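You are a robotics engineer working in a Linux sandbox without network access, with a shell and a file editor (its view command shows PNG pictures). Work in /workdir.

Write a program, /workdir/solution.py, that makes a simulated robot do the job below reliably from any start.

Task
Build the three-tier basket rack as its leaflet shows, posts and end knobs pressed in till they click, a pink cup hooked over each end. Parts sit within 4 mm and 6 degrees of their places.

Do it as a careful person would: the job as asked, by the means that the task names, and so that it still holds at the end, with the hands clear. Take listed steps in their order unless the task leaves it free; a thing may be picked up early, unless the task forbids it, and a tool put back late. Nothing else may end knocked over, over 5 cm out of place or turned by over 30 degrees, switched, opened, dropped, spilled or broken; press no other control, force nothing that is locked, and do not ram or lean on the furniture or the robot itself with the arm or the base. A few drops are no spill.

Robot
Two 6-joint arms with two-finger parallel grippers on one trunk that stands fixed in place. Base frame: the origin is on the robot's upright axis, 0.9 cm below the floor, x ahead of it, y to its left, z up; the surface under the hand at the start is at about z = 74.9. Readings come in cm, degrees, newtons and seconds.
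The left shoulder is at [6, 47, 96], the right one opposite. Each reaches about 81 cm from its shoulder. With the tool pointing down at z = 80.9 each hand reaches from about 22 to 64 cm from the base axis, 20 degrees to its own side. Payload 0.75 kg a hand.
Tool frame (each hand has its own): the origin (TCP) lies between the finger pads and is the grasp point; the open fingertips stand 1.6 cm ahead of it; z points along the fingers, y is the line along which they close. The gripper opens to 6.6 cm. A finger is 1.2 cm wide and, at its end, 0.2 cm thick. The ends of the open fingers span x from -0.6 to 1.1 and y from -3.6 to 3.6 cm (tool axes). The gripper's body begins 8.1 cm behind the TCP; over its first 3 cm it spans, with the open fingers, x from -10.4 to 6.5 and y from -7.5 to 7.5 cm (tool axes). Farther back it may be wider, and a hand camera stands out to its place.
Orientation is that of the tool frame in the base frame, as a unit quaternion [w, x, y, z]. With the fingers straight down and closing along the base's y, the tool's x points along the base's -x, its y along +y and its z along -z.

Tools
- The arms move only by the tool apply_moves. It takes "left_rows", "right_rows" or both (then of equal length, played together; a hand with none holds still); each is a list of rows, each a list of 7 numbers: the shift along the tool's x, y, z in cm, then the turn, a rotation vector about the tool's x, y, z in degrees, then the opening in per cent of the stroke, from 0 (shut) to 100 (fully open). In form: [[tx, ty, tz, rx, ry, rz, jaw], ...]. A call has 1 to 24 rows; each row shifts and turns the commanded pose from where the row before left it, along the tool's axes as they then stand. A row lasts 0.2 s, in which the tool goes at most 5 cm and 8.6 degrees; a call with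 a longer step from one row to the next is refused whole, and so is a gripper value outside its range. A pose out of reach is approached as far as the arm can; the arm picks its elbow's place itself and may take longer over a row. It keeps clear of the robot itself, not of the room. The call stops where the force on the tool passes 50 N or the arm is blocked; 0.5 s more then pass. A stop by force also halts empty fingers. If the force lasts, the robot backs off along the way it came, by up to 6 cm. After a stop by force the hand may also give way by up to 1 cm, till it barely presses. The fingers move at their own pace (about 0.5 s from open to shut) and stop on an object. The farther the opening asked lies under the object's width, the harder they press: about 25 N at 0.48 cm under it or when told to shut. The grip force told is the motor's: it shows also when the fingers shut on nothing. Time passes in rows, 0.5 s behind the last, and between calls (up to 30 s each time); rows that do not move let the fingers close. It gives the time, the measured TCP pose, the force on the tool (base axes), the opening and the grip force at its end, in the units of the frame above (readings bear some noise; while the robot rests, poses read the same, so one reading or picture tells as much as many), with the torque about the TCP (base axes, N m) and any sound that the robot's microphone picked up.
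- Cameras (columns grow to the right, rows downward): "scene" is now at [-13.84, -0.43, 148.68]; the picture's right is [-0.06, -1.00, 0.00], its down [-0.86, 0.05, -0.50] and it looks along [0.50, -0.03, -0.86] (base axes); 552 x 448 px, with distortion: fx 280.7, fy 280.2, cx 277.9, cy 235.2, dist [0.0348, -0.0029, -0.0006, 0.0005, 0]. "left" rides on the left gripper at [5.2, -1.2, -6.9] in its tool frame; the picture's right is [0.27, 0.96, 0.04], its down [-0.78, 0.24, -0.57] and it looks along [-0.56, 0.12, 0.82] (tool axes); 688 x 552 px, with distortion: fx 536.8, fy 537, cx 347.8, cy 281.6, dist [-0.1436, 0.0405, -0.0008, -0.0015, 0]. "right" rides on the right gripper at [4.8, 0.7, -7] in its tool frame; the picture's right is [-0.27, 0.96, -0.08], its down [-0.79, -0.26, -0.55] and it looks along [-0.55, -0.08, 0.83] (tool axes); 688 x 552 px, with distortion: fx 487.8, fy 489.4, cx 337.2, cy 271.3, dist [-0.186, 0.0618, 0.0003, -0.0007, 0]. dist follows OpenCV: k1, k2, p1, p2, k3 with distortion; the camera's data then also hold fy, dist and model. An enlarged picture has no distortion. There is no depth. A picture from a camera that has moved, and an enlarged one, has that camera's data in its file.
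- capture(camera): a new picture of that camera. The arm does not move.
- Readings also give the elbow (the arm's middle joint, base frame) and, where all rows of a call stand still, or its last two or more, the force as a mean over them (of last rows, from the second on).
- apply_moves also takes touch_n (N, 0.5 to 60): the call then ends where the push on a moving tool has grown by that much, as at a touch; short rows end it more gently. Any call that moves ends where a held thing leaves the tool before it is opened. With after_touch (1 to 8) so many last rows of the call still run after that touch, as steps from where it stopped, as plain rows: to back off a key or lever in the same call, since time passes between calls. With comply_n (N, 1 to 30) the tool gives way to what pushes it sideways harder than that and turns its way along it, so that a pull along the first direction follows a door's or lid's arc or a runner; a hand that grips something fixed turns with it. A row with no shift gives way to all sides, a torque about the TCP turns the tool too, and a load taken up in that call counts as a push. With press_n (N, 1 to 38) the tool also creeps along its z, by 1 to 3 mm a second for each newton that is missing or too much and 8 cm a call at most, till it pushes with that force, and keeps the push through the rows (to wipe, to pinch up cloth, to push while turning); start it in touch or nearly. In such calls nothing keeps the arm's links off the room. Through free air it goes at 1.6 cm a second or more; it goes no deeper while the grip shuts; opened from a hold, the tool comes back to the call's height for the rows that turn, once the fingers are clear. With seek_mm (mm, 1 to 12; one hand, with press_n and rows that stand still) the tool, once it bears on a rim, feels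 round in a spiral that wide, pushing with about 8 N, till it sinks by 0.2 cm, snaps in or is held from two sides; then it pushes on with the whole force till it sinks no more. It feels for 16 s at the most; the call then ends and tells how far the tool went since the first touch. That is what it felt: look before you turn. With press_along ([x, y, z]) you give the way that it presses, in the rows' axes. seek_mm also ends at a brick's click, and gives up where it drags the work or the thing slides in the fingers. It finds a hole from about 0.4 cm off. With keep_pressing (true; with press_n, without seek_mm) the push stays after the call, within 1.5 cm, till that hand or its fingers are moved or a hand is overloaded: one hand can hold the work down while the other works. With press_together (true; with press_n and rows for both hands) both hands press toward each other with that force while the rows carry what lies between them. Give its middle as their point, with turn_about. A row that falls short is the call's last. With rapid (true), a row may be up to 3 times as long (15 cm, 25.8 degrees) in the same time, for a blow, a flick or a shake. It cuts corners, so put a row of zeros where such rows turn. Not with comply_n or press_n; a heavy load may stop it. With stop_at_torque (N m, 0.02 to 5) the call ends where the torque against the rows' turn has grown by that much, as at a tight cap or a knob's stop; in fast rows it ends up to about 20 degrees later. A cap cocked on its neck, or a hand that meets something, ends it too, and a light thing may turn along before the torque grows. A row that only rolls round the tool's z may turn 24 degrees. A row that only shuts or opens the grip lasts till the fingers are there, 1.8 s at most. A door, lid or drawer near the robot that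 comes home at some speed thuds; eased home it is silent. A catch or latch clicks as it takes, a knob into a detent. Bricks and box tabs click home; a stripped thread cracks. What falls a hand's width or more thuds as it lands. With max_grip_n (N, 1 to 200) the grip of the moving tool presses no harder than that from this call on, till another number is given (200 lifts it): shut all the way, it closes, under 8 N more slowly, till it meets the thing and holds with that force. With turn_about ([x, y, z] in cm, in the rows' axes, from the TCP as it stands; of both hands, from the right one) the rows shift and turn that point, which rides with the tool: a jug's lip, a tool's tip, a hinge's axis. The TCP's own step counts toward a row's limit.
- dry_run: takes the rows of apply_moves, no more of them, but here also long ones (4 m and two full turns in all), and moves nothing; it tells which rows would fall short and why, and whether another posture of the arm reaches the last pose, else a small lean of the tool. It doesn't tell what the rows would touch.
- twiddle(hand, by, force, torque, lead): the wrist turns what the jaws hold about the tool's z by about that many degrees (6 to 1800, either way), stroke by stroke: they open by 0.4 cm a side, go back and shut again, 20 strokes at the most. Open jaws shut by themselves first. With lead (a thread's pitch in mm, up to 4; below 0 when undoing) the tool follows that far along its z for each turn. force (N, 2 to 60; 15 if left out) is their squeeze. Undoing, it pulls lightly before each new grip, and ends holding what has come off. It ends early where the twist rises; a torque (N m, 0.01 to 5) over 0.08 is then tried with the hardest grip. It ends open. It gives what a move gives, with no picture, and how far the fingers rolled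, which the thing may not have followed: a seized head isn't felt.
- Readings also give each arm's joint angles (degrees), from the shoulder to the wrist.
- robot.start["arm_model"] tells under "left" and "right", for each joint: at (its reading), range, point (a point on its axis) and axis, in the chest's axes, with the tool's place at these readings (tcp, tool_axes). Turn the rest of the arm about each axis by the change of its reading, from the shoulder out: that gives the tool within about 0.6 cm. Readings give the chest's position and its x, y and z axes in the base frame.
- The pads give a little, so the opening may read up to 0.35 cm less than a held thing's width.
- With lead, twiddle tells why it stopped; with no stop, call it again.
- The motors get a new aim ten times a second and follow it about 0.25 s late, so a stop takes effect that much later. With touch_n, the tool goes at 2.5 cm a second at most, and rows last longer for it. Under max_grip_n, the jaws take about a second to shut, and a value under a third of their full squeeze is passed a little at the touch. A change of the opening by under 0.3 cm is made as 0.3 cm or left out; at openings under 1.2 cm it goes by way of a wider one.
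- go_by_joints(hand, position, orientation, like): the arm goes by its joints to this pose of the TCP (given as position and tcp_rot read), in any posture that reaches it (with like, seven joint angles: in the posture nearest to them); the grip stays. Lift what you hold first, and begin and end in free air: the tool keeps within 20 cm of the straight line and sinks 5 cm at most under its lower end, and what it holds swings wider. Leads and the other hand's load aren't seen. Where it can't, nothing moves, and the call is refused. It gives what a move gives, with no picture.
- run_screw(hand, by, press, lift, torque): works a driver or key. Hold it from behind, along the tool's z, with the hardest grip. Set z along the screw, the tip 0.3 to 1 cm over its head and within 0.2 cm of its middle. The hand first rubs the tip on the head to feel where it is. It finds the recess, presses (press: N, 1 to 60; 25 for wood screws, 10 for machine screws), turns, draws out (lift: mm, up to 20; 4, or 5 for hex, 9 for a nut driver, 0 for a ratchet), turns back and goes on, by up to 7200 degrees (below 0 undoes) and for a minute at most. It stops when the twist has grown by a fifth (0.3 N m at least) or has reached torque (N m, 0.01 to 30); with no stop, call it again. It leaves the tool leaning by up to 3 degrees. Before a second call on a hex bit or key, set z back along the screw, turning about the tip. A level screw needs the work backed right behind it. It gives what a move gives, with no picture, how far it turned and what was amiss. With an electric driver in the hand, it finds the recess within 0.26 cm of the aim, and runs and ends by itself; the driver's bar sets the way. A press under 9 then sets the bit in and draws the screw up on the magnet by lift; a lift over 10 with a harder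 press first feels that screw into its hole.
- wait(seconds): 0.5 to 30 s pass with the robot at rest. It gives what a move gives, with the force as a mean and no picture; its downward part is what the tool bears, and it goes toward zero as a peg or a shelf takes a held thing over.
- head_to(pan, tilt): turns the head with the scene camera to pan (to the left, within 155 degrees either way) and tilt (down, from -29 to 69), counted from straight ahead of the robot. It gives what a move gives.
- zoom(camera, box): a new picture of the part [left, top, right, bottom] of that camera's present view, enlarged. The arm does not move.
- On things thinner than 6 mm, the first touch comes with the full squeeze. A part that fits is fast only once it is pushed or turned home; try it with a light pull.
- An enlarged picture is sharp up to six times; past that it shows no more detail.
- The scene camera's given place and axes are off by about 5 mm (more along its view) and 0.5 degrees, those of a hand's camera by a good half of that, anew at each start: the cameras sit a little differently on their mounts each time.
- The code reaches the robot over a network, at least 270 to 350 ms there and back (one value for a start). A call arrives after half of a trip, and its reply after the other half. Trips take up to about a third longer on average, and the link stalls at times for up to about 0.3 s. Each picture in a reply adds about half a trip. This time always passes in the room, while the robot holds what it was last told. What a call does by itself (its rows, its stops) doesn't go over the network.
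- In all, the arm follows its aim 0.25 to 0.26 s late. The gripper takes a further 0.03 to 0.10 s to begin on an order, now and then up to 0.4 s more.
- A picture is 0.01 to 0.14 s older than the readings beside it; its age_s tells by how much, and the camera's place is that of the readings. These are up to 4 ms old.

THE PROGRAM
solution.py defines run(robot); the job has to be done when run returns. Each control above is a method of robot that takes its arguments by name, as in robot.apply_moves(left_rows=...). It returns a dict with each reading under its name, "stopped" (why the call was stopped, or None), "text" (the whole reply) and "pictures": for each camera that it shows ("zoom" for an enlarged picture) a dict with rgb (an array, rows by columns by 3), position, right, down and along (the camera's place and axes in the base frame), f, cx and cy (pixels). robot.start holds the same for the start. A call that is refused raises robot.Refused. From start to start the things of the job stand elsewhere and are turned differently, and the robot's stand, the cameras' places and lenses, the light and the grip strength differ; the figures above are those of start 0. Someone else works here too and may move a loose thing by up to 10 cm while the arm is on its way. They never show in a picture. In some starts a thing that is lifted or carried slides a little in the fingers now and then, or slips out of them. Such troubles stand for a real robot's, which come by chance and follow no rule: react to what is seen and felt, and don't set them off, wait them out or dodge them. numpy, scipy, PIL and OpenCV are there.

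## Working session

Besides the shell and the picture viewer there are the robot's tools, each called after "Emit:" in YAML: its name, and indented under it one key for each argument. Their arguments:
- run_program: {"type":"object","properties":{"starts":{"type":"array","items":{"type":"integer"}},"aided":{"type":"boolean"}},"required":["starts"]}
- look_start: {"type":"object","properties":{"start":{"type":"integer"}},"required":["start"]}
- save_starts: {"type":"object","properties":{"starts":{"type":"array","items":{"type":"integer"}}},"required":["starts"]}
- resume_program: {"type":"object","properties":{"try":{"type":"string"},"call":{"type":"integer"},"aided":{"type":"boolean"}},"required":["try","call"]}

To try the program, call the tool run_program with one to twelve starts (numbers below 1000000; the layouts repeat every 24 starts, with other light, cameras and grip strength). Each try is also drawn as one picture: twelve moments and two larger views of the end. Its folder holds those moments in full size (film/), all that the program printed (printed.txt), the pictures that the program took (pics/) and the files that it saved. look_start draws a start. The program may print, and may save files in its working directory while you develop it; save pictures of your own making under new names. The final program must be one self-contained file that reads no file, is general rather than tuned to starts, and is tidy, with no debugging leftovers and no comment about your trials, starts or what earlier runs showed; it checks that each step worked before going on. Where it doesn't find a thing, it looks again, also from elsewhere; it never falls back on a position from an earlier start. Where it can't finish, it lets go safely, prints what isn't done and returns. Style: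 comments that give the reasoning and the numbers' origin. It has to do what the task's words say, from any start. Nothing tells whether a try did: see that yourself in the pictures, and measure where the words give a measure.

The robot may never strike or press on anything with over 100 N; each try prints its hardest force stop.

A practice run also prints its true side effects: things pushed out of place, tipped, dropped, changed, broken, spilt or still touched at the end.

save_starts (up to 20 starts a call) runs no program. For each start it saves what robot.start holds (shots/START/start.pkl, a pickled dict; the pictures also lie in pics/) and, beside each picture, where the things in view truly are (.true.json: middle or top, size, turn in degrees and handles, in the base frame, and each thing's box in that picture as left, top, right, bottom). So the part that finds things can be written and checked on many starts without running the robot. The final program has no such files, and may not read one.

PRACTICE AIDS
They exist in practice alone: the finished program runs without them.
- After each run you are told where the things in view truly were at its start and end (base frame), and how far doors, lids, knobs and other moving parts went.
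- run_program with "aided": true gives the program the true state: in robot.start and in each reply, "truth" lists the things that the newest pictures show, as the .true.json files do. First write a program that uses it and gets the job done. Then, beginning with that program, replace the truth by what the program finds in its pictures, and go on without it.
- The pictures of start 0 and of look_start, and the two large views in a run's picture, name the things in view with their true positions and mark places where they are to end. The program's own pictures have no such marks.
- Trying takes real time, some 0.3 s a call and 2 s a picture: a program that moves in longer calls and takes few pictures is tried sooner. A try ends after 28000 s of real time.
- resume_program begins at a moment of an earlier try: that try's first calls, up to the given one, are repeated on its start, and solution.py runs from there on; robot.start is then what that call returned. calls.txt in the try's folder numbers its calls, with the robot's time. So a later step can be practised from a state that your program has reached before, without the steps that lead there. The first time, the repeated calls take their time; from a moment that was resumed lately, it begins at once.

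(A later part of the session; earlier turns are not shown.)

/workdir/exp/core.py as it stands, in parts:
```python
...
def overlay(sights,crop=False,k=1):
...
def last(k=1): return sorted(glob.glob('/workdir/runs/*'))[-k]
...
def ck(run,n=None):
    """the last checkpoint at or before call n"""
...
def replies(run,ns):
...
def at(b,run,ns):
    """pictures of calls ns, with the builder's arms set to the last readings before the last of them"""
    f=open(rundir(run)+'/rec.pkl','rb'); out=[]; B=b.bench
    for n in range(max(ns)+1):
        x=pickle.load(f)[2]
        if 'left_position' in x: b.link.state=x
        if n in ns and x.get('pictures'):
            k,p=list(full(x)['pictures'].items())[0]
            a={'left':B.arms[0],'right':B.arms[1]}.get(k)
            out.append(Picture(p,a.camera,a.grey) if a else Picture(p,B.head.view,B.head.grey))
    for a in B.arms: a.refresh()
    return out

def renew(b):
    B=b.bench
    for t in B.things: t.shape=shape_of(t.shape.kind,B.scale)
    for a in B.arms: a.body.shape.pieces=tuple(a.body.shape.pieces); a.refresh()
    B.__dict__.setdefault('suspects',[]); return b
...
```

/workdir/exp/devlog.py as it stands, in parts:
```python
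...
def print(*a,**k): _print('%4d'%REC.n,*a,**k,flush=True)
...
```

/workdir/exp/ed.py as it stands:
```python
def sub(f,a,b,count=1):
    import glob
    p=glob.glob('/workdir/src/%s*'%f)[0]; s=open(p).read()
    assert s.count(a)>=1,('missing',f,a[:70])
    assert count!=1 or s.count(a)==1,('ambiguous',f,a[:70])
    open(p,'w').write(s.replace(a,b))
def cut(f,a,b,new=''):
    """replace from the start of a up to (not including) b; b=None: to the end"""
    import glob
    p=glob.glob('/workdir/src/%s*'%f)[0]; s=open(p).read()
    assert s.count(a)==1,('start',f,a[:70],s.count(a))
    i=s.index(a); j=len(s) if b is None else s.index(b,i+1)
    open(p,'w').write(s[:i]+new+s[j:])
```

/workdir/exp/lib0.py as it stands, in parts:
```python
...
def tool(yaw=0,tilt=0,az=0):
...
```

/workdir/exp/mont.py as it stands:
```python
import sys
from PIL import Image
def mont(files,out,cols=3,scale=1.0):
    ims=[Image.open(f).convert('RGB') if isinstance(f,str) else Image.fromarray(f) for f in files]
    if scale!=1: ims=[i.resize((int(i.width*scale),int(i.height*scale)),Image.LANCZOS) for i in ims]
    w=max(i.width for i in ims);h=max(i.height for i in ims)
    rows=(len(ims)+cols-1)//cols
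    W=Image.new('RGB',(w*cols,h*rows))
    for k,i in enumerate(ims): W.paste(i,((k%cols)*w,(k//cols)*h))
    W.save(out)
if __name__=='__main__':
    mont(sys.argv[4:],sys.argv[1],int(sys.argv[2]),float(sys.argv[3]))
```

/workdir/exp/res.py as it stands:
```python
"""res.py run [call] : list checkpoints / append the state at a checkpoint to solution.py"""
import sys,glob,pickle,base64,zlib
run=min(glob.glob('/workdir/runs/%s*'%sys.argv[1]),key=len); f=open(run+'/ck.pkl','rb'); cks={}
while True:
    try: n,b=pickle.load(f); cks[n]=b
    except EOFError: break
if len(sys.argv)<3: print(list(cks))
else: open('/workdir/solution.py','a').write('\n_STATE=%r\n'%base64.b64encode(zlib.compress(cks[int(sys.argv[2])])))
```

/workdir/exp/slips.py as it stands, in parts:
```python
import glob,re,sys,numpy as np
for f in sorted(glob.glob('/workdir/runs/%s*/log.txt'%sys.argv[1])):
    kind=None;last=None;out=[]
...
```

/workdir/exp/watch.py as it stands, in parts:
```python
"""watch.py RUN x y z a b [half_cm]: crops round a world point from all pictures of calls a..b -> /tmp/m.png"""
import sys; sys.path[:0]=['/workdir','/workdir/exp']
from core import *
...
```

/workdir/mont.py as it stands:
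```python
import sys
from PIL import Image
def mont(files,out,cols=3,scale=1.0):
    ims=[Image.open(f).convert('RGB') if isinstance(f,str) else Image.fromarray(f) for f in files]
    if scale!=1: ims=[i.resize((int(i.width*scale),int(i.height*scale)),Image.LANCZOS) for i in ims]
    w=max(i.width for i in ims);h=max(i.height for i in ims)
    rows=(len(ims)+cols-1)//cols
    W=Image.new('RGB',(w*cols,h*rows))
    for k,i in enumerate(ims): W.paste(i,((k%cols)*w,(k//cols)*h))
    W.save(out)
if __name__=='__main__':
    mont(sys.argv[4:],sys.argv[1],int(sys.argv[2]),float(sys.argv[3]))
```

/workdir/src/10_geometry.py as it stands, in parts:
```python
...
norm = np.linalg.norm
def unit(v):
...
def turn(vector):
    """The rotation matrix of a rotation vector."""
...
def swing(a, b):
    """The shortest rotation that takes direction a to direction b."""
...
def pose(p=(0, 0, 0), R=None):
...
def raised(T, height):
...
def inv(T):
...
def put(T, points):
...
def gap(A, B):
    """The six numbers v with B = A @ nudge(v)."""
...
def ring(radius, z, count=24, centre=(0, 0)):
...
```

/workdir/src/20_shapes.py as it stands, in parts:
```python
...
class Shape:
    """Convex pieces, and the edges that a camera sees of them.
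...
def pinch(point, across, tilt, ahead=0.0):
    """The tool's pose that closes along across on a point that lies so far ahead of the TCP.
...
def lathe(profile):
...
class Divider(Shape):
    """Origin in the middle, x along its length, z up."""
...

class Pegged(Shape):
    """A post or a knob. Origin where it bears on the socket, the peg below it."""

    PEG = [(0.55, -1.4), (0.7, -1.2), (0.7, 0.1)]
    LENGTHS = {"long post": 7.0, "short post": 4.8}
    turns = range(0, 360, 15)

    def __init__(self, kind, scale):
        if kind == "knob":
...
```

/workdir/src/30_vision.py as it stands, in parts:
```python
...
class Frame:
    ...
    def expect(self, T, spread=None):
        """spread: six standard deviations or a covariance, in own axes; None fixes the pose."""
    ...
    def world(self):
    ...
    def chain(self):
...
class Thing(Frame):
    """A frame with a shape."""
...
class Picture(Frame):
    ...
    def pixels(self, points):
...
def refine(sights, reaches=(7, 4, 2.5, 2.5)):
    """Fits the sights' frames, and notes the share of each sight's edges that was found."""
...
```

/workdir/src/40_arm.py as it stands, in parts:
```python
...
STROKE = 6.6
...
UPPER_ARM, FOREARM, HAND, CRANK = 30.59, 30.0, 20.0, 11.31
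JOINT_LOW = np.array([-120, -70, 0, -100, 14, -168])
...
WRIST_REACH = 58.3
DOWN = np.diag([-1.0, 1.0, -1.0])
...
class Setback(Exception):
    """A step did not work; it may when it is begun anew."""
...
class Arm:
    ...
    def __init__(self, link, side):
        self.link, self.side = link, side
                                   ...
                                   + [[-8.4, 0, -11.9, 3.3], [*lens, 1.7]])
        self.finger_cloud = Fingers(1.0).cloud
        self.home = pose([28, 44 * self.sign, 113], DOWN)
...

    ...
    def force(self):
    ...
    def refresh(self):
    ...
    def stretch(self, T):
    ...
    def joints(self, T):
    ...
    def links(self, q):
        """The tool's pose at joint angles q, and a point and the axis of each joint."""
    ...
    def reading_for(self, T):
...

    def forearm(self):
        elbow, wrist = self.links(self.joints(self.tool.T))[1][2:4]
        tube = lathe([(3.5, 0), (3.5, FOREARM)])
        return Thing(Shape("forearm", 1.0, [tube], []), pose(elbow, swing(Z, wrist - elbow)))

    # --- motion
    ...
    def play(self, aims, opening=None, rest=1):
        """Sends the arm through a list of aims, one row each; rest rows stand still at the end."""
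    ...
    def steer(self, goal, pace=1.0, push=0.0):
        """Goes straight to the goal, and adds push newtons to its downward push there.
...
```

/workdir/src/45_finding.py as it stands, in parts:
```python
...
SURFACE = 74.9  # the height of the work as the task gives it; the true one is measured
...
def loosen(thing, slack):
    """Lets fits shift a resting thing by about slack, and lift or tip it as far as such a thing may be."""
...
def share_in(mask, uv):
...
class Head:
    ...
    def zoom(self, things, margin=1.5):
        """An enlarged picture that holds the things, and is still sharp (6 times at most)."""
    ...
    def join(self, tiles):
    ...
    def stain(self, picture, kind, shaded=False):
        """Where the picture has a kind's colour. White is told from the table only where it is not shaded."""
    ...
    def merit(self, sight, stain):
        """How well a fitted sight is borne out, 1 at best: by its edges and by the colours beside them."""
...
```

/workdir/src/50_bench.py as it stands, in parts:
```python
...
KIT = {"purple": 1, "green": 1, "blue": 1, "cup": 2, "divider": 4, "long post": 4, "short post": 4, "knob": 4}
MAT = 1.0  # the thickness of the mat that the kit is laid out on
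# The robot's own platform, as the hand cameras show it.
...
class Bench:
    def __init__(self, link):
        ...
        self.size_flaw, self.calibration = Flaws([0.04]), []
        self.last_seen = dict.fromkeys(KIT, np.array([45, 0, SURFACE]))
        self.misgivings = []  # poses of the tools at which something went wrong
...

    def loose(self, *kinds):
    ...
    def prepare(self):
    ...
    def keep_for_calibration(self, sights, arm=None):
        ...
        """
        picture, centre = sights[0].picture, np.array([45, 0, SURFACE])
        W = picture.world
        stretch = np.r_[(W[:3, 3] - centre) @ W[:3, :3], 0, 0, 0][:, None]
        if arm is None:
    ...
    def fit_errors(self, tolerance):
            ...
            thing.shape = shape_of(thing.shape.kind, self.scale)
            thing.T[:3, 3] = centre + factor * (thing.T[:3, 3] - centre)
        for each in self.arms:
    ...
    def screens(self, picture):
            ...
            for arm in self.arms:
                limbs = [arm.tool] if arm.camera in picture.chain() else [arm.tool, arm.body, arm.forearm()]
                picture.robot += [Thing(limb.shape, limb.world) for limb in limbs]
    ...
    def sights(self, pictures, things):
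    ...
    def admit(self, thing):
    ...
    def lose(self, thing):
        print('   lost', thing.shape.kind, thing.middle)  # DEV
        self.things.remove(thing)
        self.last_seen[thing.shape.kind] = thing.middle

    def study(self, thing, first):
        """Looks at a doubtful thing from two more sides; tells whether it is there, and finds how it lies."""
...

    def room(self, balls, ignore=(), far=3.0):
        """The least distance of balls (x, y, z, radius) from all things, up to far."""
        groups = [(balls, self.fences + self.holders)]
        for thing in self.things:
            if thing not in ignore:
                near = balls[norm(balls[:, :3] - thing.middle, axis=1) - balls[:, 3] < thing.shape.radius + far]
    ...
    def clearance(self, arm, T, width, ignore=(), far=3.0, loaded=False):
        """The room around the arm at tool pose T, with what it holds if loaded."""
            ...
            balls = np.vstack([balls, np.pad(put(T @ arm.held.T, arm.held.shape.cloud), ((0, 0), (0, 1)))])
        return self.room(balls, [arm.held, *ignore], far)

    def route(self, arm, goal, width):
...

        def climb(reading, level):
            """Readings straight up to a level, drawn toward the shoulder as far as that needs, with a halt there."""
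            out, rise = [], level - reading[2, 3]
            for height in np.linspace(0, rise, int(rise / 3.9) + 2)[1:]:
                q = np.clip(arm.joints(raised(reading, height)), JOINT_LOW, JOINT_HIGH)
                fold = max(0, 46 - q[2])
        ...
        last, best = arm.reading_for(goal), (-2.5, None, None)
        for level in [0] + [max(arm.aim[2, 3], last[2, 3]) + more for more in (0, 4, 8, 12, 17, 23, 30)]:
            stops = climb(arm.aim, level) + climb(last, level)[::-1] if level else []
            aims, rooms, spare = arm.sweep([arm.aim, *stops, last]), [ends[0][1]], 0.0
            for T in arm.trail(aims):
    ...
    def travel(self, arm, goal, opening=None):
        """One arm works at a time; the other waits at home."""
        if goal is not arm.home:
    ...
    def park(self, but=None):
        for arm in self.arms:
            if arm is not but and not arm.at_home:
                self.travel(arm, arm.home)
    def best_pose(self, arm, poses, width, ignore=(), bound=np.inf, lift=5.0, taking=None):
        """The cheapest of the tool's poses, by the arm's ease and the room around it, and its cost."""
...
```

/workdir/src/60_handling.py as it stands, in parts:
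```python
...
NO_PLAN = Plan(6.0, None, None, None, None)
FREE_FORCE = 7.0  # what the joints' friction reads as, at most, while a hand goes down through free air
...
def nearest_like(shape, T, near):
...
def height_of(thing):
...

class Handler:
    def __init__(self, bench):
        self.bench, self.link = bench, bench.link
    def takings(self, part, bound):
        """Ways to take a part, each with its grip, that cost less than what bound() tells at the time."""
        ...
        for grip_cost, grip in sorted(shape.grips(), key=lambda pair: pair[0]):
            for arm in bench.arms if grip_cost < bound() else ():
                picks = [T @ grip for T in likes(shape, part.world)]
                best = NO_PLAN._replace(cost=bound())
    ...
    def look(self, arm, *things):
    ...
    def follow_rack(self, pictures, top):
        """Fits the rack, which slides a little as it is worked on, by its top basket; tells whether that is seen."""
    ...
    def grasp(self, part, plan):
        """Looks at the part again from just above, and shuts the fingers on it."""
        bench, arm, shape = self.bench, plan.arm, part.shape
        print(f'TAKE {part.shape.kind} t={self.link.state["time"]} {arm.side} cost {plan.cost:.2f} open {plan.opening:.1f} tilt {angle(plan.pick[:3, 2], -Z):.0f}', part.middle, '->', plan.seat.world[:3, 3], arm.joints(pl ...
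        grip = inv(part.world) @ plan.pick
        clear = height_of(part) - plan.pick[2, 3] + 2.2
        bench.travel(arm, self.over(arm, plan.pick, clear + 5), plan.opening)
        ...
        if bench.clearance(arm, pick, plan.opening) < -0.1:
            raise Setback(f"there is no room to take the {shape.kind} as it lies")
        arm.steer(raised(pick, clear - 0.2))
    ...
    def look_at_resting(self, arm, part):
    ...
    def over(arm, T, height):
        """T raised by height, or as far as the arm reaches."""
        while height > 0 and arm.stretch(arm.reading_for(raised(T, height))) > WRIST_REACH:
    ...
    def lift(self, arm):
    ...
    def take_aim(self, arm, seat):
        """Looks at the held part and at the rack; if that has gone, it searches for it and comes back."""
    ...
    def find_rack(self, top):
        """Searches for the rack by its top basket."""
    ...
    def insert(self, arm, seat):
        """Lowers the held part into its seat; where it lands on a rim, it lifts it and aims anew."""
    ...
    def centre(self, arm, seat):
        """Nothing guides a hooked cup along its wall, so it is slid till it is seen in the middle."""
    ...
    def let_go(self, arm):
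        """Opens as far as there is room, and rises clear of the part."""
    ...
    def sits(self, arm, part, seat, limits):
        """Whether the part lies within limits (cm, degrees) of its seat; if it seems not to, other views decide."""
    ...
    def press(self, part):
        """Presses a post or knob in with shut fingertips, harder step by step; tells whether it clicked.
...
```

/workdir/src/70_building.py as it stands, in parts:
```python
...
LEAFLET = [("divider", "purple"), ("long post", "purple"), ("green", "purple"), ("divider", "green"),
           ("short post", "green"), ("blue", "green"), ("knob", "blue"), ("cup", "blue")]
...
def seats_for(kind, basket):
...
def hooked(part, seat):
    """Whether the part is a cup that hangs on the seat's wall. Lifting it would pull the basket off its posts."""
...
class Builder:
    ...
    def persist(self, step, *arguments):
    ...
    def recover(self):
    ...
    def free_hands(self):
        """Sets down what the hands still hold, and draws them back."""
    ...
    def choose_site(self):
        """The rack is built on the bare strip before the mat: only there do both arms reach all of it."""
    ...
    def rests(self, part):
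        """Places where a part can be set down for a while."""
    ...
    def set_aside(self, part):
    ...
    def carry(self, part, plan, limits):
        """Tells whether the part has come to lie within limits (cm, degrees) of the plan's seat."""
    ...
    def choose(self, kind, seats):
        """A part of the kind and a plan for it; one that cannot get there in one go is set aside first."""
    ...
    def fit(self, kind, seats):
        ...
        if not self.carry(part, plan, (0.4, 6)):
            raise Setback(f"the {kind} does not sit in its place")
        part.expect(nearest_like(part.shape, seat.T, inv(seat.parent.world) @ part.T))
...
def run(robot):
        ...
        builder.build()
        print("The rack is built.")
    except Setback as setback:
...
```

```bash
cd /workdir && cat > /tmp/p.py <<'E'
import sys; sys.path.insert(0,'/workdir/exp')
from ed import *
sub('20','''class Pegged(Shape):''','''class FlatDivider(Divider):
    """A divider that has fallen over, so that only its long edges can be gripped."""

    def __init__(self, scale):
        super().__init__(scale)
        self.girth = 3.8 * scale

    def grips(self):
        """Near an end, which leaves the middle to the other hand, and with the fingertips just above it."""
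        return [(abs(tilt) / 20, pose(R=turn(90 * X)) @ pinch([x * self.scale, 0, 0.5], side * Y, tilt, 1.6))
                for x in (-4.5, 4.5) for side in (1, -1) for tilt in (0, -8, 8, -16, 16)]


class Pegged(Shape):''')
sub('40','''    def forearm(self):
        elbow, wrist = self.links(self.joints(self.tool.T))[1][2:4]
        tube = lathe([(3.5, 0), (3.5, FOREARM)])
        return Thing(Shape("forearm", 1.0, [tube], []), pose(elbow, swing(Z, wrist - elbow)))
''','''    def limbs(self):
        """The fingers, the hand and the forearm, where they are now."""
        elbow, wrist = self.links(self.joints(self.tool.T))[1][2:4]
        return [self.tool, self.body, Thing(self.forearm, pose(elbow, swing(Z, wrist - elbow)))]
''')
sub('40','''        self.finger_cloud =''','''        self.forearm = Shape("forearm", 1.0, [lathe([(3.5, 0), (3.5, FOREARM)])], [])
        self.finger_cloud =''')
sub('50','''[arm.tool] if arm.camera in picture.chain() else [arm.tool, arm.body, arm.forearm()]''','''[arm.tool] if arm.camera in picture.chain() else arm.limbs()''')
sub('50','''        self.things.remove(thing)
''','''        self.things = [other for other in self.things if other is not thing]
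''')
sub('50','''    def room(self, balls, ignore=(), far=3.0):
        """The least distance of balls (x, y, z, radius) from all things, up to far."""
        groups = [(balls, self.fences + self.holders)]
        for thing in self.things:
''','''    def room(self, balls, ignore=(), far=3.0, more=()):
        """The least distance of balls (x, y, z, radius) from all things and some more, up to far."""
        groups = [(balls, self.fences + self.holders)]
        for thing in [*self.things, *more]:
''')
sub('50','''        return self.room(balls, [arm.held, *ignore], far)
''','''        limbs = [limb for other in self.arms if other is not arm and other.held for limb in other.limbs()]
        return self.room(balls, [arm.held, *ignore], far, limbs)
''')
sub('50','''        def climb(reading, level):
            """Readings straight up to a level, drawn toward the shoulder as far as that needs, with a halt there."""
''','''        def climb(reading, level, back):
            """Readings up to a level, drawn toward the robot by back or as far as that needs, with a halt there."""
''')
sub('50','''arm.joints(raised(reading, height)), JOINT_LOW''','''arm.joints(pose([-min(height, back), 0, height]) @ reading), JOINT_LOW''')
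sub('50','''        for level in [0] + [max(arm.aim[2, 3], last[2, 3]) + more for more in (0, 4, 8, 12, 17, 23, 30)]:
            stops = climb(arm.aim, level) + climb(last, level)[::-1] if level else []
''','''        levels = [max(arm.aim[2, 3], last[2, 3]) + more for more in (0, 4, 8, 12, 17, 23, 30)]
        for back, level in [(0, 0), *itertools.product((0, 3), levels)]:
            stops = climb(arm.aim, level, back) + climb(last, level, 0)[::-1] if level else []
''')
sub('50','''        """One arm works at a time; the other waits at home."""''','''        """One arm works at a time; the other waits at home, unless it holds something out."""''')
sub('50','''            if arm is not but and not arm.at_home:''','''            if not (arm is but or arm.at_home or arm.held):''')

sub('60','''            for arm in bench.arms if grip_cost < bound() else ():
''','''            for arm in (arm for arm in bench.arms if grip_cost < bound() and not arm.held):
''')
sub('60','''class Handler:
''','''def way_out(T):
    """Upward, but square to the way the fingers close, so that they pass what lies between them."""
    return unit(Z - T[2, 1] * T[:3, 1])


class Handler:
''')
cut('60','''        clear = height_of(part) - plan.pick[2, 3] + 2.2''','''        print('   at pick\'''','''        clear = depth_in(part, plan.pick)
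        bench.travel(arm, self.over(arm, plan.pick, clear + 5), plan.opening)
        arm.steer(self.over(arm, plan.pick, clear + 1))
        self.look_at_resting(arm, part)
        pick = nearest_like(shape, part.T, plan.pick @ inv(grip)) @ grip
        if bench.clearance(arm, pick, plan.opening) < -0.1:
            raise Setback(f"there is no room to take the {shape.kind} as it lies")
        up = way_out(pick)
        arm.steer(pose((clear - 0.2) * up) @ pick)
        # Each step sideways also lets the arm sink a little, so the last ones aim a shade too high.
        for height in (clear / 2, 0.7, 0.25, 0.08, 0.03):
            miss = swing(up, Z) @ (arm.tool.T - pick)[:3, 3]
            if norm(miss[:2]) > (0.15 if miss[2] > -0.05 else 0.3) or miss[2] > 0.15:
                arm.steer(pose(min(height, miss[2]) * up) @ pick)
''')
sub('60','''        arm.play([], 0, rest=3)
''','''        if isinstance(shape, FlatDivider):
            self.touch_down(arm, pick)
        arm.play([], 0, rest=3)
''')
sub('60','''        part.parent, part.sunk, arm.held = arm.tool, False, part
''','''        part.parent, part.sunk, arm.held = arm.tool, False, part
        for other in bench.arms:
            if other is not arm and other.held:
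                self.let_go(other)

    @staticmethod
    def touch_down(arm, T):
        """A plate of 3 mm is thinner than heights are known, so the fingertips feel for what it lies on."""
        for _ in range(7):
            height = arm.tool.T[2, 3] - T[2, 3]
            arm.steer(raised(T, height - 0.25))
            print('     touch', (arm.tool.T - T)[:3, 3], arm.force)  # DEV
            if arm.tool.T[2, 3] - T[2, 3] > height - 0.12 and arm.force[2] > FREE_FORCE + 2:
                break
''')
cut('60','''def height_of(thing):''','''def way_out''','')
sub('60','''class Handler:
''','''def depth_in(part, T):
    """How far the tool has to go out from T for the fingertips to be 6 mm clear of the part."""
    return ((put(part.world, part.shape.points) - T[:3, 3]) @ way_out(T)).max() + 2.2


class Handler:
''')
sub('60','''        """T raised by height, or as far as the arm reaches."""
        while height > 0 and arm.stretch(arm.reading_for(raised(T, height))) > WRIST_REACH:
            height -= 0.5
        return raised(T, height)
''','''        """T drawn out by height, or as far as the arm reaches."""
        while height > 0 and arm.stretch(arm.reading_for(pose(height * way_out(T)) @ T)) > WRIST_REACH:
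            height -= 0.5
        return pose(height * way_out(T)) @ T
''')
sub('60','''        clear = height_of(part) - start[2, 3] + 2.2
''','''        clear = depth_in(part, start)
''')
sub('60','''    def sits(self, arm, part, seat, limits):''','''    def sits(self, pictures, part, seat, limits):''')
sub('60','''        bench, pictures = self.bench, self.look(arm, part, seat.parent)
        self.follow_rack(pictures, seat.parent)
        released = part.T
''','''        bench, released = self.bench, part.T
        self.follow_rack(pictures, seat.parent)
''')
sub('60','''bench.study(part, pictures[1])''','''bench.study(part, pictures[-1])''')

sub('70','''TRIES = 8
''','''TRIES = 8
LIMITS = (0.4, 6)  # how far off its place the task lets a part sit, in cm and degrees
''')
cut('70','''        self.steps = [("purple", None)] + LEAFLET''','''    def persist(''','''
    def build(self):
        self.bench.prepare()
        self.site = self.choose_site()
        self.assemble()

    def assemble(self):
        if not self.baskets:  # DEV
         for step in (self.make_room, self.set_base, self.make_room):
            self.persist(step)
        for _ in range(3):
            for kind, to in LEAFLET:
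                while self.free_seats(kind, to):
                    self.persist(self.fit, kind, to)
                    self.persist(self.press_home, kind)
            self.persist(self.inspect)
            if not self.undone():
                return
        raise Setback("parts keep coming off the rack")

    def free_seats(self, kind, to):
        fitted = [t.world for t in self.bench.things if t.fitted and t.shape.kind == kind]
        return [seat for seat in seats_for(kind, self.baskets[to])
                if all(norm((seat.world - T)[:3, 3]) > 2 for T in fitted)]

    def undone(self):
        """How many parts of each kind are not yet in their places, or not clicked in."""
        done = [t.shape.kind for t in self.bench.things if t.fitted and (t.clicked or not isinstance(t.shape, Pegged))]
        return collections.Counter(KIT) - collections.Counter(done)

''')
cut('70','''    def set_aside(self, part):''','''    def carry(''','''    def set_aside(self, part):
        if isinstance(part.shape, Divider):
            return self.hold_out(part)
        plan = self.handler.plan(part, self.rests(part))
        if plan.arm:
            self.carry(part, plan, (1.0, 8))
        return plan.arm is not None

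    def hold_out(self, part):
        """Takes a fallen divider by its edges, and holds it out for the other hand to take by its faces."""
        bench, handler = self.bench, self.handler
        if part.sunk or any(arm.held for arm in bench.arms):
            return False
        part.shape = FlatDivider(bench.scale)
        plans = [plan for plan, _ in handler.takings(part, lambda: NO_PLAN.cost)]
        if not plans:
            return False
        plan = min(plans, key=lambda plan: plan.cost)
        arm = plan.arm
        handler.grasp(part, plan)
        handler.lift(arm)
        # Both hands lean toward each other by 45 degrees, midway between the arms and above all things.
        poses = [pose([x, 0, bench.table + 26], turn(-45 * arm.sign * X) @ turn(yaw * Z) @ DOWN)
                 for x in (40, 46) for yaw in (0, 180)]
        T = bench.best_pose(arm, poses, STROKE)[1]
        if T is None:
            raise Setback("there is no room to hand the divider over")
        bench.travel(arm, T)
        handler.take_aim(arm, part.origin)
        bench.lose(part)
        bench.admit(Thing(Divider(bench.scale), part.world))
        return True

''')
sub('70','''        return handler.sits(arm, part, plan.seat, limits)''','''        return handler.sits(handler.look(arm, part, plan.seat.parent), part, plan.seat, limits)''')
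cut('70','''    def fit(self, kind, seats):''',None,'''    def fit(self, kind, to):
        part, plan = self.choose(kind, self.free_seats(kind, to))
        part.clicked = False
        if not self.carry(part, plan, LIMITS):
            raise Setback(f"the {kind} does not sit in its place")
        self.attach(part, plan.seat)

    def attach(self, part, seat):
        part.expect(nearest_like(part.shape, seat.T, inv(seat.parent.world) @ part.T))
        part.parent, part.fitted = seat.parent, True
        if isinstance(part.shape, Basket):
            self.baskets[part.shape.kind] = part

    def press_home(self, kind):
        """Presses the posts or knobs of a kind till as many have clicked as are fitted."""
        pegged = [t for t in self.bench.things if t.fitted and isinstance(t.shape, Pegged)]
        newest = [t for t in pegged if t.shape.kind == kind]
        for part in [t for t in newest if not t.clicked] or newest:
            part.clicked = self.link.clicks >= len(pegged) or self.handler.press(part) or part.clicked
            if not part.clicked:
                self.handler.find_rack(part.parent)
                raise Setback(f"the {kind} did not click")

    def inspect(self):
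        """Looks the rack over with the hands clear. The top tier lies right only if all under it does."""
        bench, top = self.bench, self.baskets["blue"]
        self.handler.find_rack(top)
        parts = [t for t in bench.things if t.parent is top]
        picture = bench.head.zoom(parts)
        for part in parts:
            seat = min(seats_for(part.shape.kind, top), key=lambda seat: norm((seat.T - part.T)[:3, 3]))
            part.expect(part.world)
            part.parent, part.fitted = None, False
            if self.handler.sits([picture], part, seat, LIMITS):
                self.attach(part, seat)
        bench.park()


def run(robot):
    builder = Builder(robot)
    try:
        builder.build()
        print("The rack is built.")
    except Setback as setback:
        with contextlib.suppress(Setback):
            builder.free_hands()
        undone = ", ".join(f"{kind} ({count})" for kind, count in builder.undone().items())
        print(f"Given up, since {setback}. Not fitted: {undone or 'nothing'}.")
''')
sub('60',"""part.middle, '->', plan.seat.world[:3, 3], arm""","""part.middle, '->', plan.seat and plan.seat.world[:3, 3], arm""")
E
python3 /tmp/p.py; sed -i 's/a.refresh()$/a.refresh(); a.__dict__.setdefault("forearm",Shape("forearm",1.0,[lathe([(3.5,0),(3.5,FOREARM)])],[]))/' exp/devlog.py; python3 - <<'E'
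s=open('/workdir/exp/core.py').read()
s=s.replace("a.body.shape.pieces=tuple(a.body.shape.pieces); a.refresh()","a.body.shape.pieces=tuple(a.body.shape.pieces); a.refresh(); a.__dict__.setdefault('forearm',Shape('forearm',1.0,[lathe([(3.5,0),(3.5,FOREARM)])],[]))")
open('/workdir/exp/core.py','w').write(s)
E
./mk; python3 exp/lint.py; cat mk; python3 exp/res.py 016_start9
```

```text
undefined centre in fit_errors
#!/bin/bash
cat /workdir/src/*.py "$@" /workdir/exp/devlog.py > /workdir/solution.py && python3 -c "import solution"
[94, 151, 198, 230, 263, 301, 337, 385, 424, 463, 495, 541, 577, 616, 654, 695, 727, 762, 801, 839, 878, 908]
```

```bash
cd /workdir && cat > /tmp/p.py <<'E'
import sys; sys.path.insert(0,'/workdir/exp')
from ed import *
sub('50','''        picture, centre = sights[0].picture, np.array([45, 0, SURFACE])
        W = picture.world
        stretch = np.r_[(W[:3, 3] - centre) @''','''        picture = sights[0].picture
        W = picture.world
        stretch = np.r_[(W[:3, 3] - MIDDLE) @''')
sub('50','thing.T[:3, 3] = centre + factor * (thing.T[:3, 3] - centre)','thing.T[:3, 3] = MIDDLE + factor * (thing.T[:3, 3] - MIDDLE)')
sub('50','dict.fromkeys(KIT, np.array([45, 0, SURFACE]))','dict.fromkeys(KIT, MIDDLE)')
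sub('50','''MAT = 1.0 ''','''MIDDLE = np.array([45, 0, SURFACE])  # of the place of work
MAT = 1.0 ''')
E
python3 /tmp/p.py; cat > exp/e20.py <<'E'


def resumed(b):
    B,H=b.bench,b.handler
    old=B.loose
    for spot,yaw in (([30,-26],70),(b.site.T[:2,3],90)):
        part,plan=b.choose('divider',b.free_seats('divider','purple')); arm=plan.arm
        H.grasp(part,plan); H.lift(arm)
        poses=[pose([*spot,B.table+(3 if yaw==70 else 7.5)],turn(Z*(yaw+f))@turn(X*l))@inv(part.T) for f in (0,180) for l in (-40,40)]
        T=B.best_pose(arm,poses,2)[1]
        B.travel(arm,raised(T,6)); arm.steer(T); arm.play([],6,rest=3); B.lose(part); arm.held=None
        arm.steer(raised(T,8))
    B.loose=lambda *k:[t for t in old(*k) if k!=('divider',) or not t.sunk]
    global _ck
    _ck=lambda b:None
    b.recover()
    while b.free_seats('divider','purple'): b.persist(b.fit,'divider','purple')
E
./mk exp/e20.py; python3 exp/lint.py; python3 exp/res.py 016_start9 198; exp/lg 016_start9 196 200
```

```text
 197 right cal [-0. -0. -0.01 0.03 -0.01 -0.] [0.97] 1.0578
 198 TAKE divider t=553.8 right cost 0.09 open 1.6 tilt 0 [44.25 -19.73 76.85] -> [26.65 -1.39 76.57] [35. 37. 89. 0. 54. 54.]
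```

Emit:
resume_program:
  try: "016_start9"
  call: 198

```text
start 9: the program ran to its end; ended at 575 s after 13 calls; force stops 0; side effects: rack divider1 is still touched; picture: runs/017_start9/film.png
truly, at the start (base frame, cm): purple rack basket middle [53.7, -2.8, 76.9], turned -91.0 degrees; green rack basket middle [64.9, -40.5, 76.5], turned -85.0 degrees; blue rack basket middle [63.0, 22.3, 76.5], turned 86.0 degrees; yellow divider middle [46.9, -17.7, 77.0], turned -21.0 degrees; yellow divider middle [44.5, -19.6, 77.0], turned -19.0 degrees; yellow divider middle [44.2, -24.9, 77.0], turned -21.0 degrees; yellow divider middle [42.9, -28.4, 77.0], turned 159.0 degrees; pink hanging cup middle [39.5, -37.8, 77.3], turned -174.0 degrees; pink hanging cup middle [47.8, -37.4, 77.3], turned 8.0 degrees; long white post middle [40.8, 16.4, 79.7], turned 94.0 degrees; short grey post middle [46.2, 15.1, 78.6], turned -93.0 degrees; white end knob middle [40.6, -10.5, 76.4], turned 8.0 degrees; long white post middle [42.1, 21.7, 79.7], turned -144.0 degrees; short grey post middle [47.5, 20.5, 78.6], turned -103.0 degrees; white end knob middle [40.7, -5.2, 76.4], turned 139.0 degrees; long white post middle [48.7, 25.8, 79.7], turned -73.0 degrees
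truly, at the end (base frame, cm): purple rack basket middle [27.2, 2.1, 75.9], turned -91.0 degrees; green rack basket middle [64.9, -40.5, 76.5], turned -85.0 degrees; blue rack basket middle [63.0, 22.3, 76.5], turned 86.0 degrees; yellow divider middle [46.8, -17.9, 77.0], turned -20.0 degrees; yellow divider middle [44.4, -19.6, 84.1], turned -19.0 degrees; yellow divider middle [44.2, -25.0, 77.0], turned -20.0 degrees; yellow divider middle [42.9, -28.6, 77.0], turned 160.0 degrees; pink hanging cup middle [39.5, -37.8, 77.3], turned -174.0 degrees; pink hanging cup middle [47.8, -37.4, 77.3], turned 8.0 degrees; long white post middle [40.8, 16.4, 79.7], turned 94.0 degrees; short grey post middle [46.2, 15.1, 78.6], turned -93.0 degrees; white end knob middle [40.6, -10.4, 76.4], turned 8.0 degrees; long white post middle [42.1, 21.7, 79.7], turned -144.0 degrees; short grey post middle [47.5, 20.5, 78.6], turned -103.0 degrees; white end knob middle [40.7, -5.1, 76.4], turned 139.0 degrees; long white post middle [48.7, 25.8, 79.7], turned -73.0 degrees
CRASH
oes not have enough dimensions (has 0, gufunc core with signature (n?,k),(k,m?)->(n?,m?) requires 1)
  13 real 21 cpu 3
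```

```bash
cd /workdir && sed -i 's/for f in (0,180) for l in (-40,40)\]/for f in (range(0,360,20) if yaw==70 else (0,180,90,270)) for l in (-30,30)]/; s/(3 if yaw==70 else 7.5)/(4 if yaw==70 else 7.5)/' exp/e20.py && ./mk exp/e20.py; python3 exp/res.py 016_start9 198
```

```text
(no output)
```

Emit:
resume_program:
  try: "016_start9"
  call: 198

```text
start 9: the program ran to its end; ended at 1419 s after 308 calls; force stops 0; side effects: none; picture: runs/018_start9/film.png
truly, at the start (base frame, cm): purple rack basket middle [53.7, -2.8, 76.9], turned -91.0 degrees; green rack basket middle [64.9, -40.5, 76.5], turned -85.0 degrees; blue rack basket middle [63.0, 22.3, 76.5], turned 86.0 degrees; yellow divider middle [46.9, -17.7, 77.0], turned -21.0 degrees; yellow divider middle [44.5, -19.6, 77.0], turned -19.0 degrees; yellow divider middle [44.2, -24.9, 77.0], turned -21.0 degrees; yellow divider middle [42.9, -28.4, 77.0], turned 159.0 degrees; pink hanging cup middle [39.5, -37.8, 77.3], turned -174.0 degrees; pink hanging cup middle [47.8, -37.4, 77.3], turned 8.0 degrees; long white post middle [40.8, 16.4, 79.7], turned 94.0 degrees; short grey post middle [46.2, 15.1, 78.6], turned -93.0 degrees; white end knob middle [40.6, -10.5, 76.4], turned 8.0 degrees; long white post middle [42.1, 21.7, 79.7], turned -144.0 degrees; short grey post middle [47.5, 20.5, 78.6], turned -103.0 degrees; white end knob middle [40.7, -5.2, 76.4], turned 139.0 degrees; long white post middle [48.7, 25.8, 79.7], turned -73.0 degrees
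truly, at the end (base frame, cm): purple rack basket middle [26.3, 1.6, 75.9], turned -89.0 degrees; green rack basket middle [64.9, -40.5, 76.5], turned -85.0 degrees; blue rack basket middle [63.0, 22.3, 76.5], turned 86.0 degrees; yellow divider middle [46.8, -17.7, 77.0], turned -20.0 degrees; yellow divider middle [26.2, -2.0, 76.9], turned -179.0 degrees; yellow divider middle [44.2, -24.9, 77.0], turned -20.0 degrees; yellow divider middle [26.9, 1.0, 74.8], turned -89.0 degrees; pink hanging cup middle [39.5, -37.8, 77.3], turned -174.0 degrees; pink hanging cup middle [47.8, -37.4, 77.3], turned 8.0 degrees; long white post middle [40.8, 16.4, 79.7], turned 94.0 degrees; short grey post middle [46.2, 15.1, 78.6], turned -93.0 degrees; white end knob middle [40.6, -10.4, 76.4], turned 8.0 degrees; long white post middle [42.1, 21.7, 79.7], turned -144.0 degrees; short grey post middle [47.5, 20.5, 78.6], turned -103.0 degrees; white end knob middle [40.7, -5.1, 76.4], turned 139.0 degrees; long white post middle [48.7, 25.8, 79.7], turned -73.0 degrees
vider is to be seen
 307 Setback: no divider is to be seen
 307 Given up no divider is to be seen
 308 real 906 cpu 350
```

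```bash
cd /workdir && exp/lg 018_start9 0 130 'down' | cut -c1-140 | head -70; python3 exp/pics.py 018_start9 list 30 110 | head -c 900
```

```text
 0 TAKE divider t=553.8 right cost 0.09 open 1.6 tilt 0 [44.25 -19.73 76.85] -> [26.65 -1.39 76.57] [35. 37. 89. 0. 54. 54.]
 4 seen [-0.31 0.03 0.15] [-0.11 -0.04 -0.09] [(1.0, 88), (0.99, 144)]
 9 at pick [-0.18 -0.1 -0.11] [0.48 -0.02 -0.06] [-12.4 -10. 3.1]
 10 shut 0.21 0.32
 11 lifted [-0.13 0.04 1.73] [0.37 0.04 0.12] [-0.7 -1. -7.3]
 15 lost divider [29.97 -25.98 77.44]
 16 TAKE divider t=585.3 right cost 0.05 open 2.3 tilt 0 [42.36 -28.51 76.97] -> [26.65 -1.39 76.57] [27. 28. 106. 0. 47. 47.]
 20 seen [0.06 0.23 -0.02] [0.93 0.13 0.82] [(0.99, 74), (0.61, 114)]
 25 at pick [-0.08 0.03 0.01] [-0.11 -0.06 -0.] [0.8 0.8 4.1]
 26 shut 0.21 0.32
 27 lifted [-0.33 -0.17 1.63] [0.65 0.34 -0.24] [-1.5 -1. -8.8]
 31 lost divider [26.88 1.94 80.51]
 41 lost long post [48.4 25.82 79.69]
 41 ? divider 0.97 [29.28 1.97 74.52] 95
 41 ? long post 0.91 [51.78 27.22 76.34] 83
 46 studied [29.01 1.95 74.78] 86 0 0.71 3.6 3
 46 ? divider 0.79 [29.31 -26.19 73.19] 90
 52 studied [29. -26.04 73.55] 95 67 0.9 0 3
 57 studied [50.7 26.78 77.73] 84 -158 0.42 3.6 3
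 57 ? long post 0.83 [51.13 26.95 79.23] 29
 63 studied [48.75 25.96 81.77] 29 -157 0.42 3.6 3
 63 ? long post 0.83 [49.81 26.4 79.63] 17
 69 studied [48.64 25.97 79.79] 13 -154 0.56 3.6 3
 72 ? long post 1.0 [48.24 25.82 79.75] 0
 72 TAKE divider t=747.9 left cost 0.11 open 5.3 tilt 4 [29.01 1.95 74.78] -> None [-62. 37. 93. 4. 48. 25.]
 76 seen [0.04 0.04 0.15] [9.2 -0.19 0.38] [(0.82, 150), (0.98, 87)]
 76 Setback: there is no room to take the divider as it lies
 85 lost short post [45.77 15.08 78.55]
 85 lost short post [47.06 20.43 78.54]
 85 lost long post [48.31 25.78 79.78]
 85 ? long post 0.98 [48.37 25.81 79.72] 0
 85 ? short post 0.87 [48.82 15.85 75.38] 98
 90 studied [46.54 15.26 78.14] 101 14 0.43 3.6 3
 90 ? short post 0.8 [50.06 21.44 75.53] 96
 96 studied [47.75 20.66 78.23] 99 19 0.4 3.6 3
 96 ? short post 0.9 [46.55 20.28 78.31] 19
 101 studied [44.29 19.49 81.06] 21 -164 0.46 3.6 3
 101 ? short post 0.87 [47.8 15.59 76.63] 100
 106 studied [48.45 15.77 75.84] 99 14 0.41 3.6 3
 108 ? short post 1.0 [45.58 15.03 78.57] 0
 108 ? short post 0.85 [46.89 20.37 78.56] 0
 108 TAKE divider t=880.6 left cost 1.67 open 4.8 tilt 17 [29.21 1.97 74.64] -> None [-53. 34. 103. -24. 36. -125.]
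 112 seen [-0.12 -0.01 0.17] [0.11 -0.05 -0.08] [(0.47, 64), (0.96, 128)]
 114 at pick [0.01 0.05 0.07] [0.32 -0.16 -0.16] [2.6 -2. 2.9]
 115 touch [-0.03 0.07 -0.05] [-5.9 6.7 6.]
 116 touch [-0.02 -0.07 -0.04] [-4.3 8. 10.3]
 117 shut 1.14 4.02
 117 Setback: the fingers missed the divider
 126 lost divider [29.06 1.62 74.6]
 126 lost short post [47.01 20.42 78.58]
 126 ? divider 0.97 [27.94 1.63 74.49] 95
 126 ? short post 0.99 [47.03 20.43 78.57] 0
 130 studied [27.63 1.59 74.77] 87 -1 0.78 0 3
 130 TAKE divider t=930.9 right cost 0.21 open 6.0 tilt 2 [29.26 -26.16 73.28] -> None [49. 21. 131. 1. 30. 71.]
36:z138 37:z138 38:z138 39:z138 40:z138 41:z138 43:L 46:L 49:R 52:R 55:L 57:L 60:L 63:L 66:L 69:L 72:L 75:L 76:z92 80:z138 81:z138 82:z138 83:z138 84:z138 85:z138 87:L 90:L 93:L 96:L 99:L 101:L 103:L 106:L 108:L
```

```bash
cd /workdir && exp/lg 018_start9 130 230 'down|post|studied' | cut -c1-140 | head -50; python3 exp/pics.py 018_start9 list 108 165 | head -c 400; python3 exp/pics.py 018_start9 111,112,80,133 4 0.55
```

```text
 130 TAKE divider t=930.9 right cost 0.21 open 6.0 tilt 2 [29.26 -26.16 73.28] -> None [49. 21. 131. 1. 30. 71.]
 135 seen [-0.05 0. 0.15] [-0.96 -0.07 0.76] [(0.97, 130), (1.0, 59)]
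 136 at pick [-0. 0.1 0.11] [0.11 0.21 0.11] [3.3 1.9 7.2]
 137 touch [-0.08 0.01 -0.14] [3.6 2.7 5.7]
 138 touch [0.04 -0.04 -0.31] [2.3 0.9 11.9]
 139 touch [0.05 -0.03 -0.31] [-4.8 -4.8 18.5]
 140 shut 3.9 4.02
 141 lifted [-0.35 -0.44 1.31] [1.73 0.46 0.01] [1.9 1.2 -10.2]
 145 held [0.18 -0.11 -0.11 -2.37 1.11 0.45] [(0.97, 120), (0.9, 112)]
 145 lost divider [43.83 0.91 96.97]
 145 TAKE divider t=958.1 left cost 0.15 open 2.3 tilt 44 [43.83 0.91 96.97] -> [26.65 -1.39 76.57] [-38. 30. 72. -43. 56. -21.]
 149 seen [0. -0.04 -0.] [1. -0.16 -0.23] [(0.98, 110), (0.83, 143)]
 153 at pick [0.02 0.17 0.] [0.12 0.16 -0.2] [-12.2 10.7 -2.3]
 154 shut 0.21 0.32
 158 lifted [-0.1 -0.05 2.38] [0.26 0.31 0.36] [-0.9 0.5 -8.2]
 164 held [0.07 -0.14 0. -0.56 -0.52 0.53] [(0.82, 39), (0.86, 35)]
 164 rack [-0.14 0.06 -0.05] [(0.69, 80), (1.0, 238)]
 167 held [-0.09 -0.01 -0.05 0.1 1.98 -0.13] [(0.93, 36), (0.97, 31)]
 167 rack [-0.01 0.01 0.02] [(0.82, 57), (1.0, 192)]
 169 aligned 2 [0.06 4.28] 0.2 [1.7 -3.7 4.]
 180 rack [-0.02 -0. 0.07] [(0.69, 58), (0.99, 191)]
 180 seated True [0.01 -0.04 0.09 0.07 0.34 -0.06] [(0.98, 100), (0.91, 22)]
 180 TAKE divider t=1012.7 right cost 0.52 open 6.0 tilt 9 [27.63 1.59 74.77] -> None [68. 52. 63. -0. 56. -21.]
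 185 seen [0.07 0.05 0.14] [8.77 0.21 -0.57] [(0.76, 54), (0.97, 69)]
 186 at pick [-0.18 -0.13 -0.05] [-0.23 0.52 -0.22] [-10.4 -21.4 3.6]
 187 touch [0.12 0.25 -0.09] [-3.1 -5.5 3.8]
 188 touch [0.15 0.28 -0.14] [8.8 21.5 7.5]
 189 touch [0.04 -0.08 -0.12] [0.3 2. 5.3]
 190 touch [0.05 -0.08 -0.11] [-1. -3.1 9.5]
 191 shut 1.38 4.02
 191 Setback: the fingers missed the divider
 200 lost divider [27.66 2.06 74.85]
 200 ? divider 0.98 [25.53 -1.96 77.14] 0
 217 Setback: no divider is to be seen
108:L 111:L 112:z92 121:z138 122:z138 123:z138 124:z138 125:z138 126:z138 128:L 130:L 134:R 135:z92 144:R 145:z92 148:L 149:z92 163:L 164:z104
```

View /tmp/m.png

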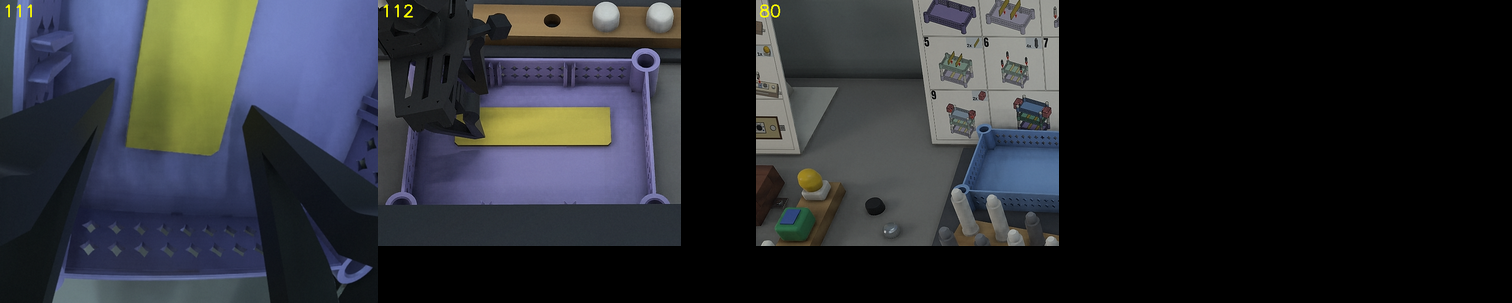

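```bash
cd /workdir && cat > /tmp/a.py <<'E'
import sys; sys.path[:0]=['/workdir','/workdir/exp']
from core import *
b=ck('016_start9',198); B=b.bench
run='018_start9'
at(b,run,[85]); pic=B.head.join([r['pictures']['zoom'] for r in replies(run,list(range(80,86)))])
ss=[]
for t in B.loose('long post','short post'):
    for s in B.sights([pic],[t]):
        T=t.T; loosen(t,.5); refine([s]); st=B.head.stain(pic,t.shape.kind,True)
        foot=pic.pixels(put(t.world,ring(1.7*t.shape.scale,0)))
        print(t.shape.kind,t.middle,gap(T,t.T)[:3],round(s.support,2),s.count,round(B.head.merit(s,st),2),share_in(B.head.stain(pic,'wood'),foot),share_in(st,s.uv-2.5*s.normal)); ss.append(s)
print(B.head.hues)
im=overlay(ss,420)
w=B.head.stain(pic,'wood'); pic.rgb[w]=(255,0,255); im2=overlay(ss,420)
tiles=[]
import re
for r in sorted(glob.glob('runs/016_*'))+sorted(glob.glob('runs/015_*')):
    L=open(r+'/log.txt').read().split('\n'); ns=[int(L[i+1].split()[0]) for i,l in enumerate(L) if 'TAKE divider' in l and 'seen' in L[i+1]][:1]
    if ns and len(tiles)<16:
        p=replies(r[5:],ns)[0]['pictures']['zoom']['rgb']; tiles.append(cv2.resize(p,(300,240),interpolation=cv2.INTER_AREA))
cv2.imwrite('/tmp/m.png',np.hstack([im,im2])[...,::-1])
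tiles+=[tiles[0]*0]*(-len(tiles)%4)
cv2.imwrite('/tmp/m2.png',np.vstack([np.hstack(tiles[i:i+4]) for i in range(0,len(tiles),4)])[...,::-1])
E
python3 /tmp/a.py
```

```text
checkpoint 198
long post [41.71 21.73 79.72] [-0.07 -0.03  0.01] 0.99 120 0.99 0.625 1.0
long post [49.68 31.18 79.7 ] [-0.08 -0.05  0.01] 1.0 122 1.0 0.4166666666666667 1.0
long post [40.4  16.37 79.75] [-0.09 -0.04  0.01] 0.98 120 0.98 0.7083333333333334 1.0
long post [48.4  25.82 79.69] [-0.08 -0.04  0.01] 0.98 109 0.0 0.16666666666666666 1.0
short post [44.27 32.45 78.52] [-0.08 -0.05  0.  ] 1.0 96 1.0 0.5833333333333334 1.0
short post [43.01 27.1  78.51] [-0.07 -0.04 -0.  ] 1.0 97 1.0 0.6666666666666666 1.0
short post [45.77 15.08 78.55] [-0.09 -0.03 -0.  ] 0.99 95 0.0 0.16666666666666666 1.0
short post [47.06 20.43 78.54] [-0.07 -0.04  0.  ] 0.99 88 0.0 0.08333333333333333 1.0
{'wood': (16.726438999176025, 33.726438999176025), 'green': (120, 186), 'blue': (188, 227), 'purple': (228, 280), 'cup': (320, 368), 'divider': (33.726438999176025, 70)}
```

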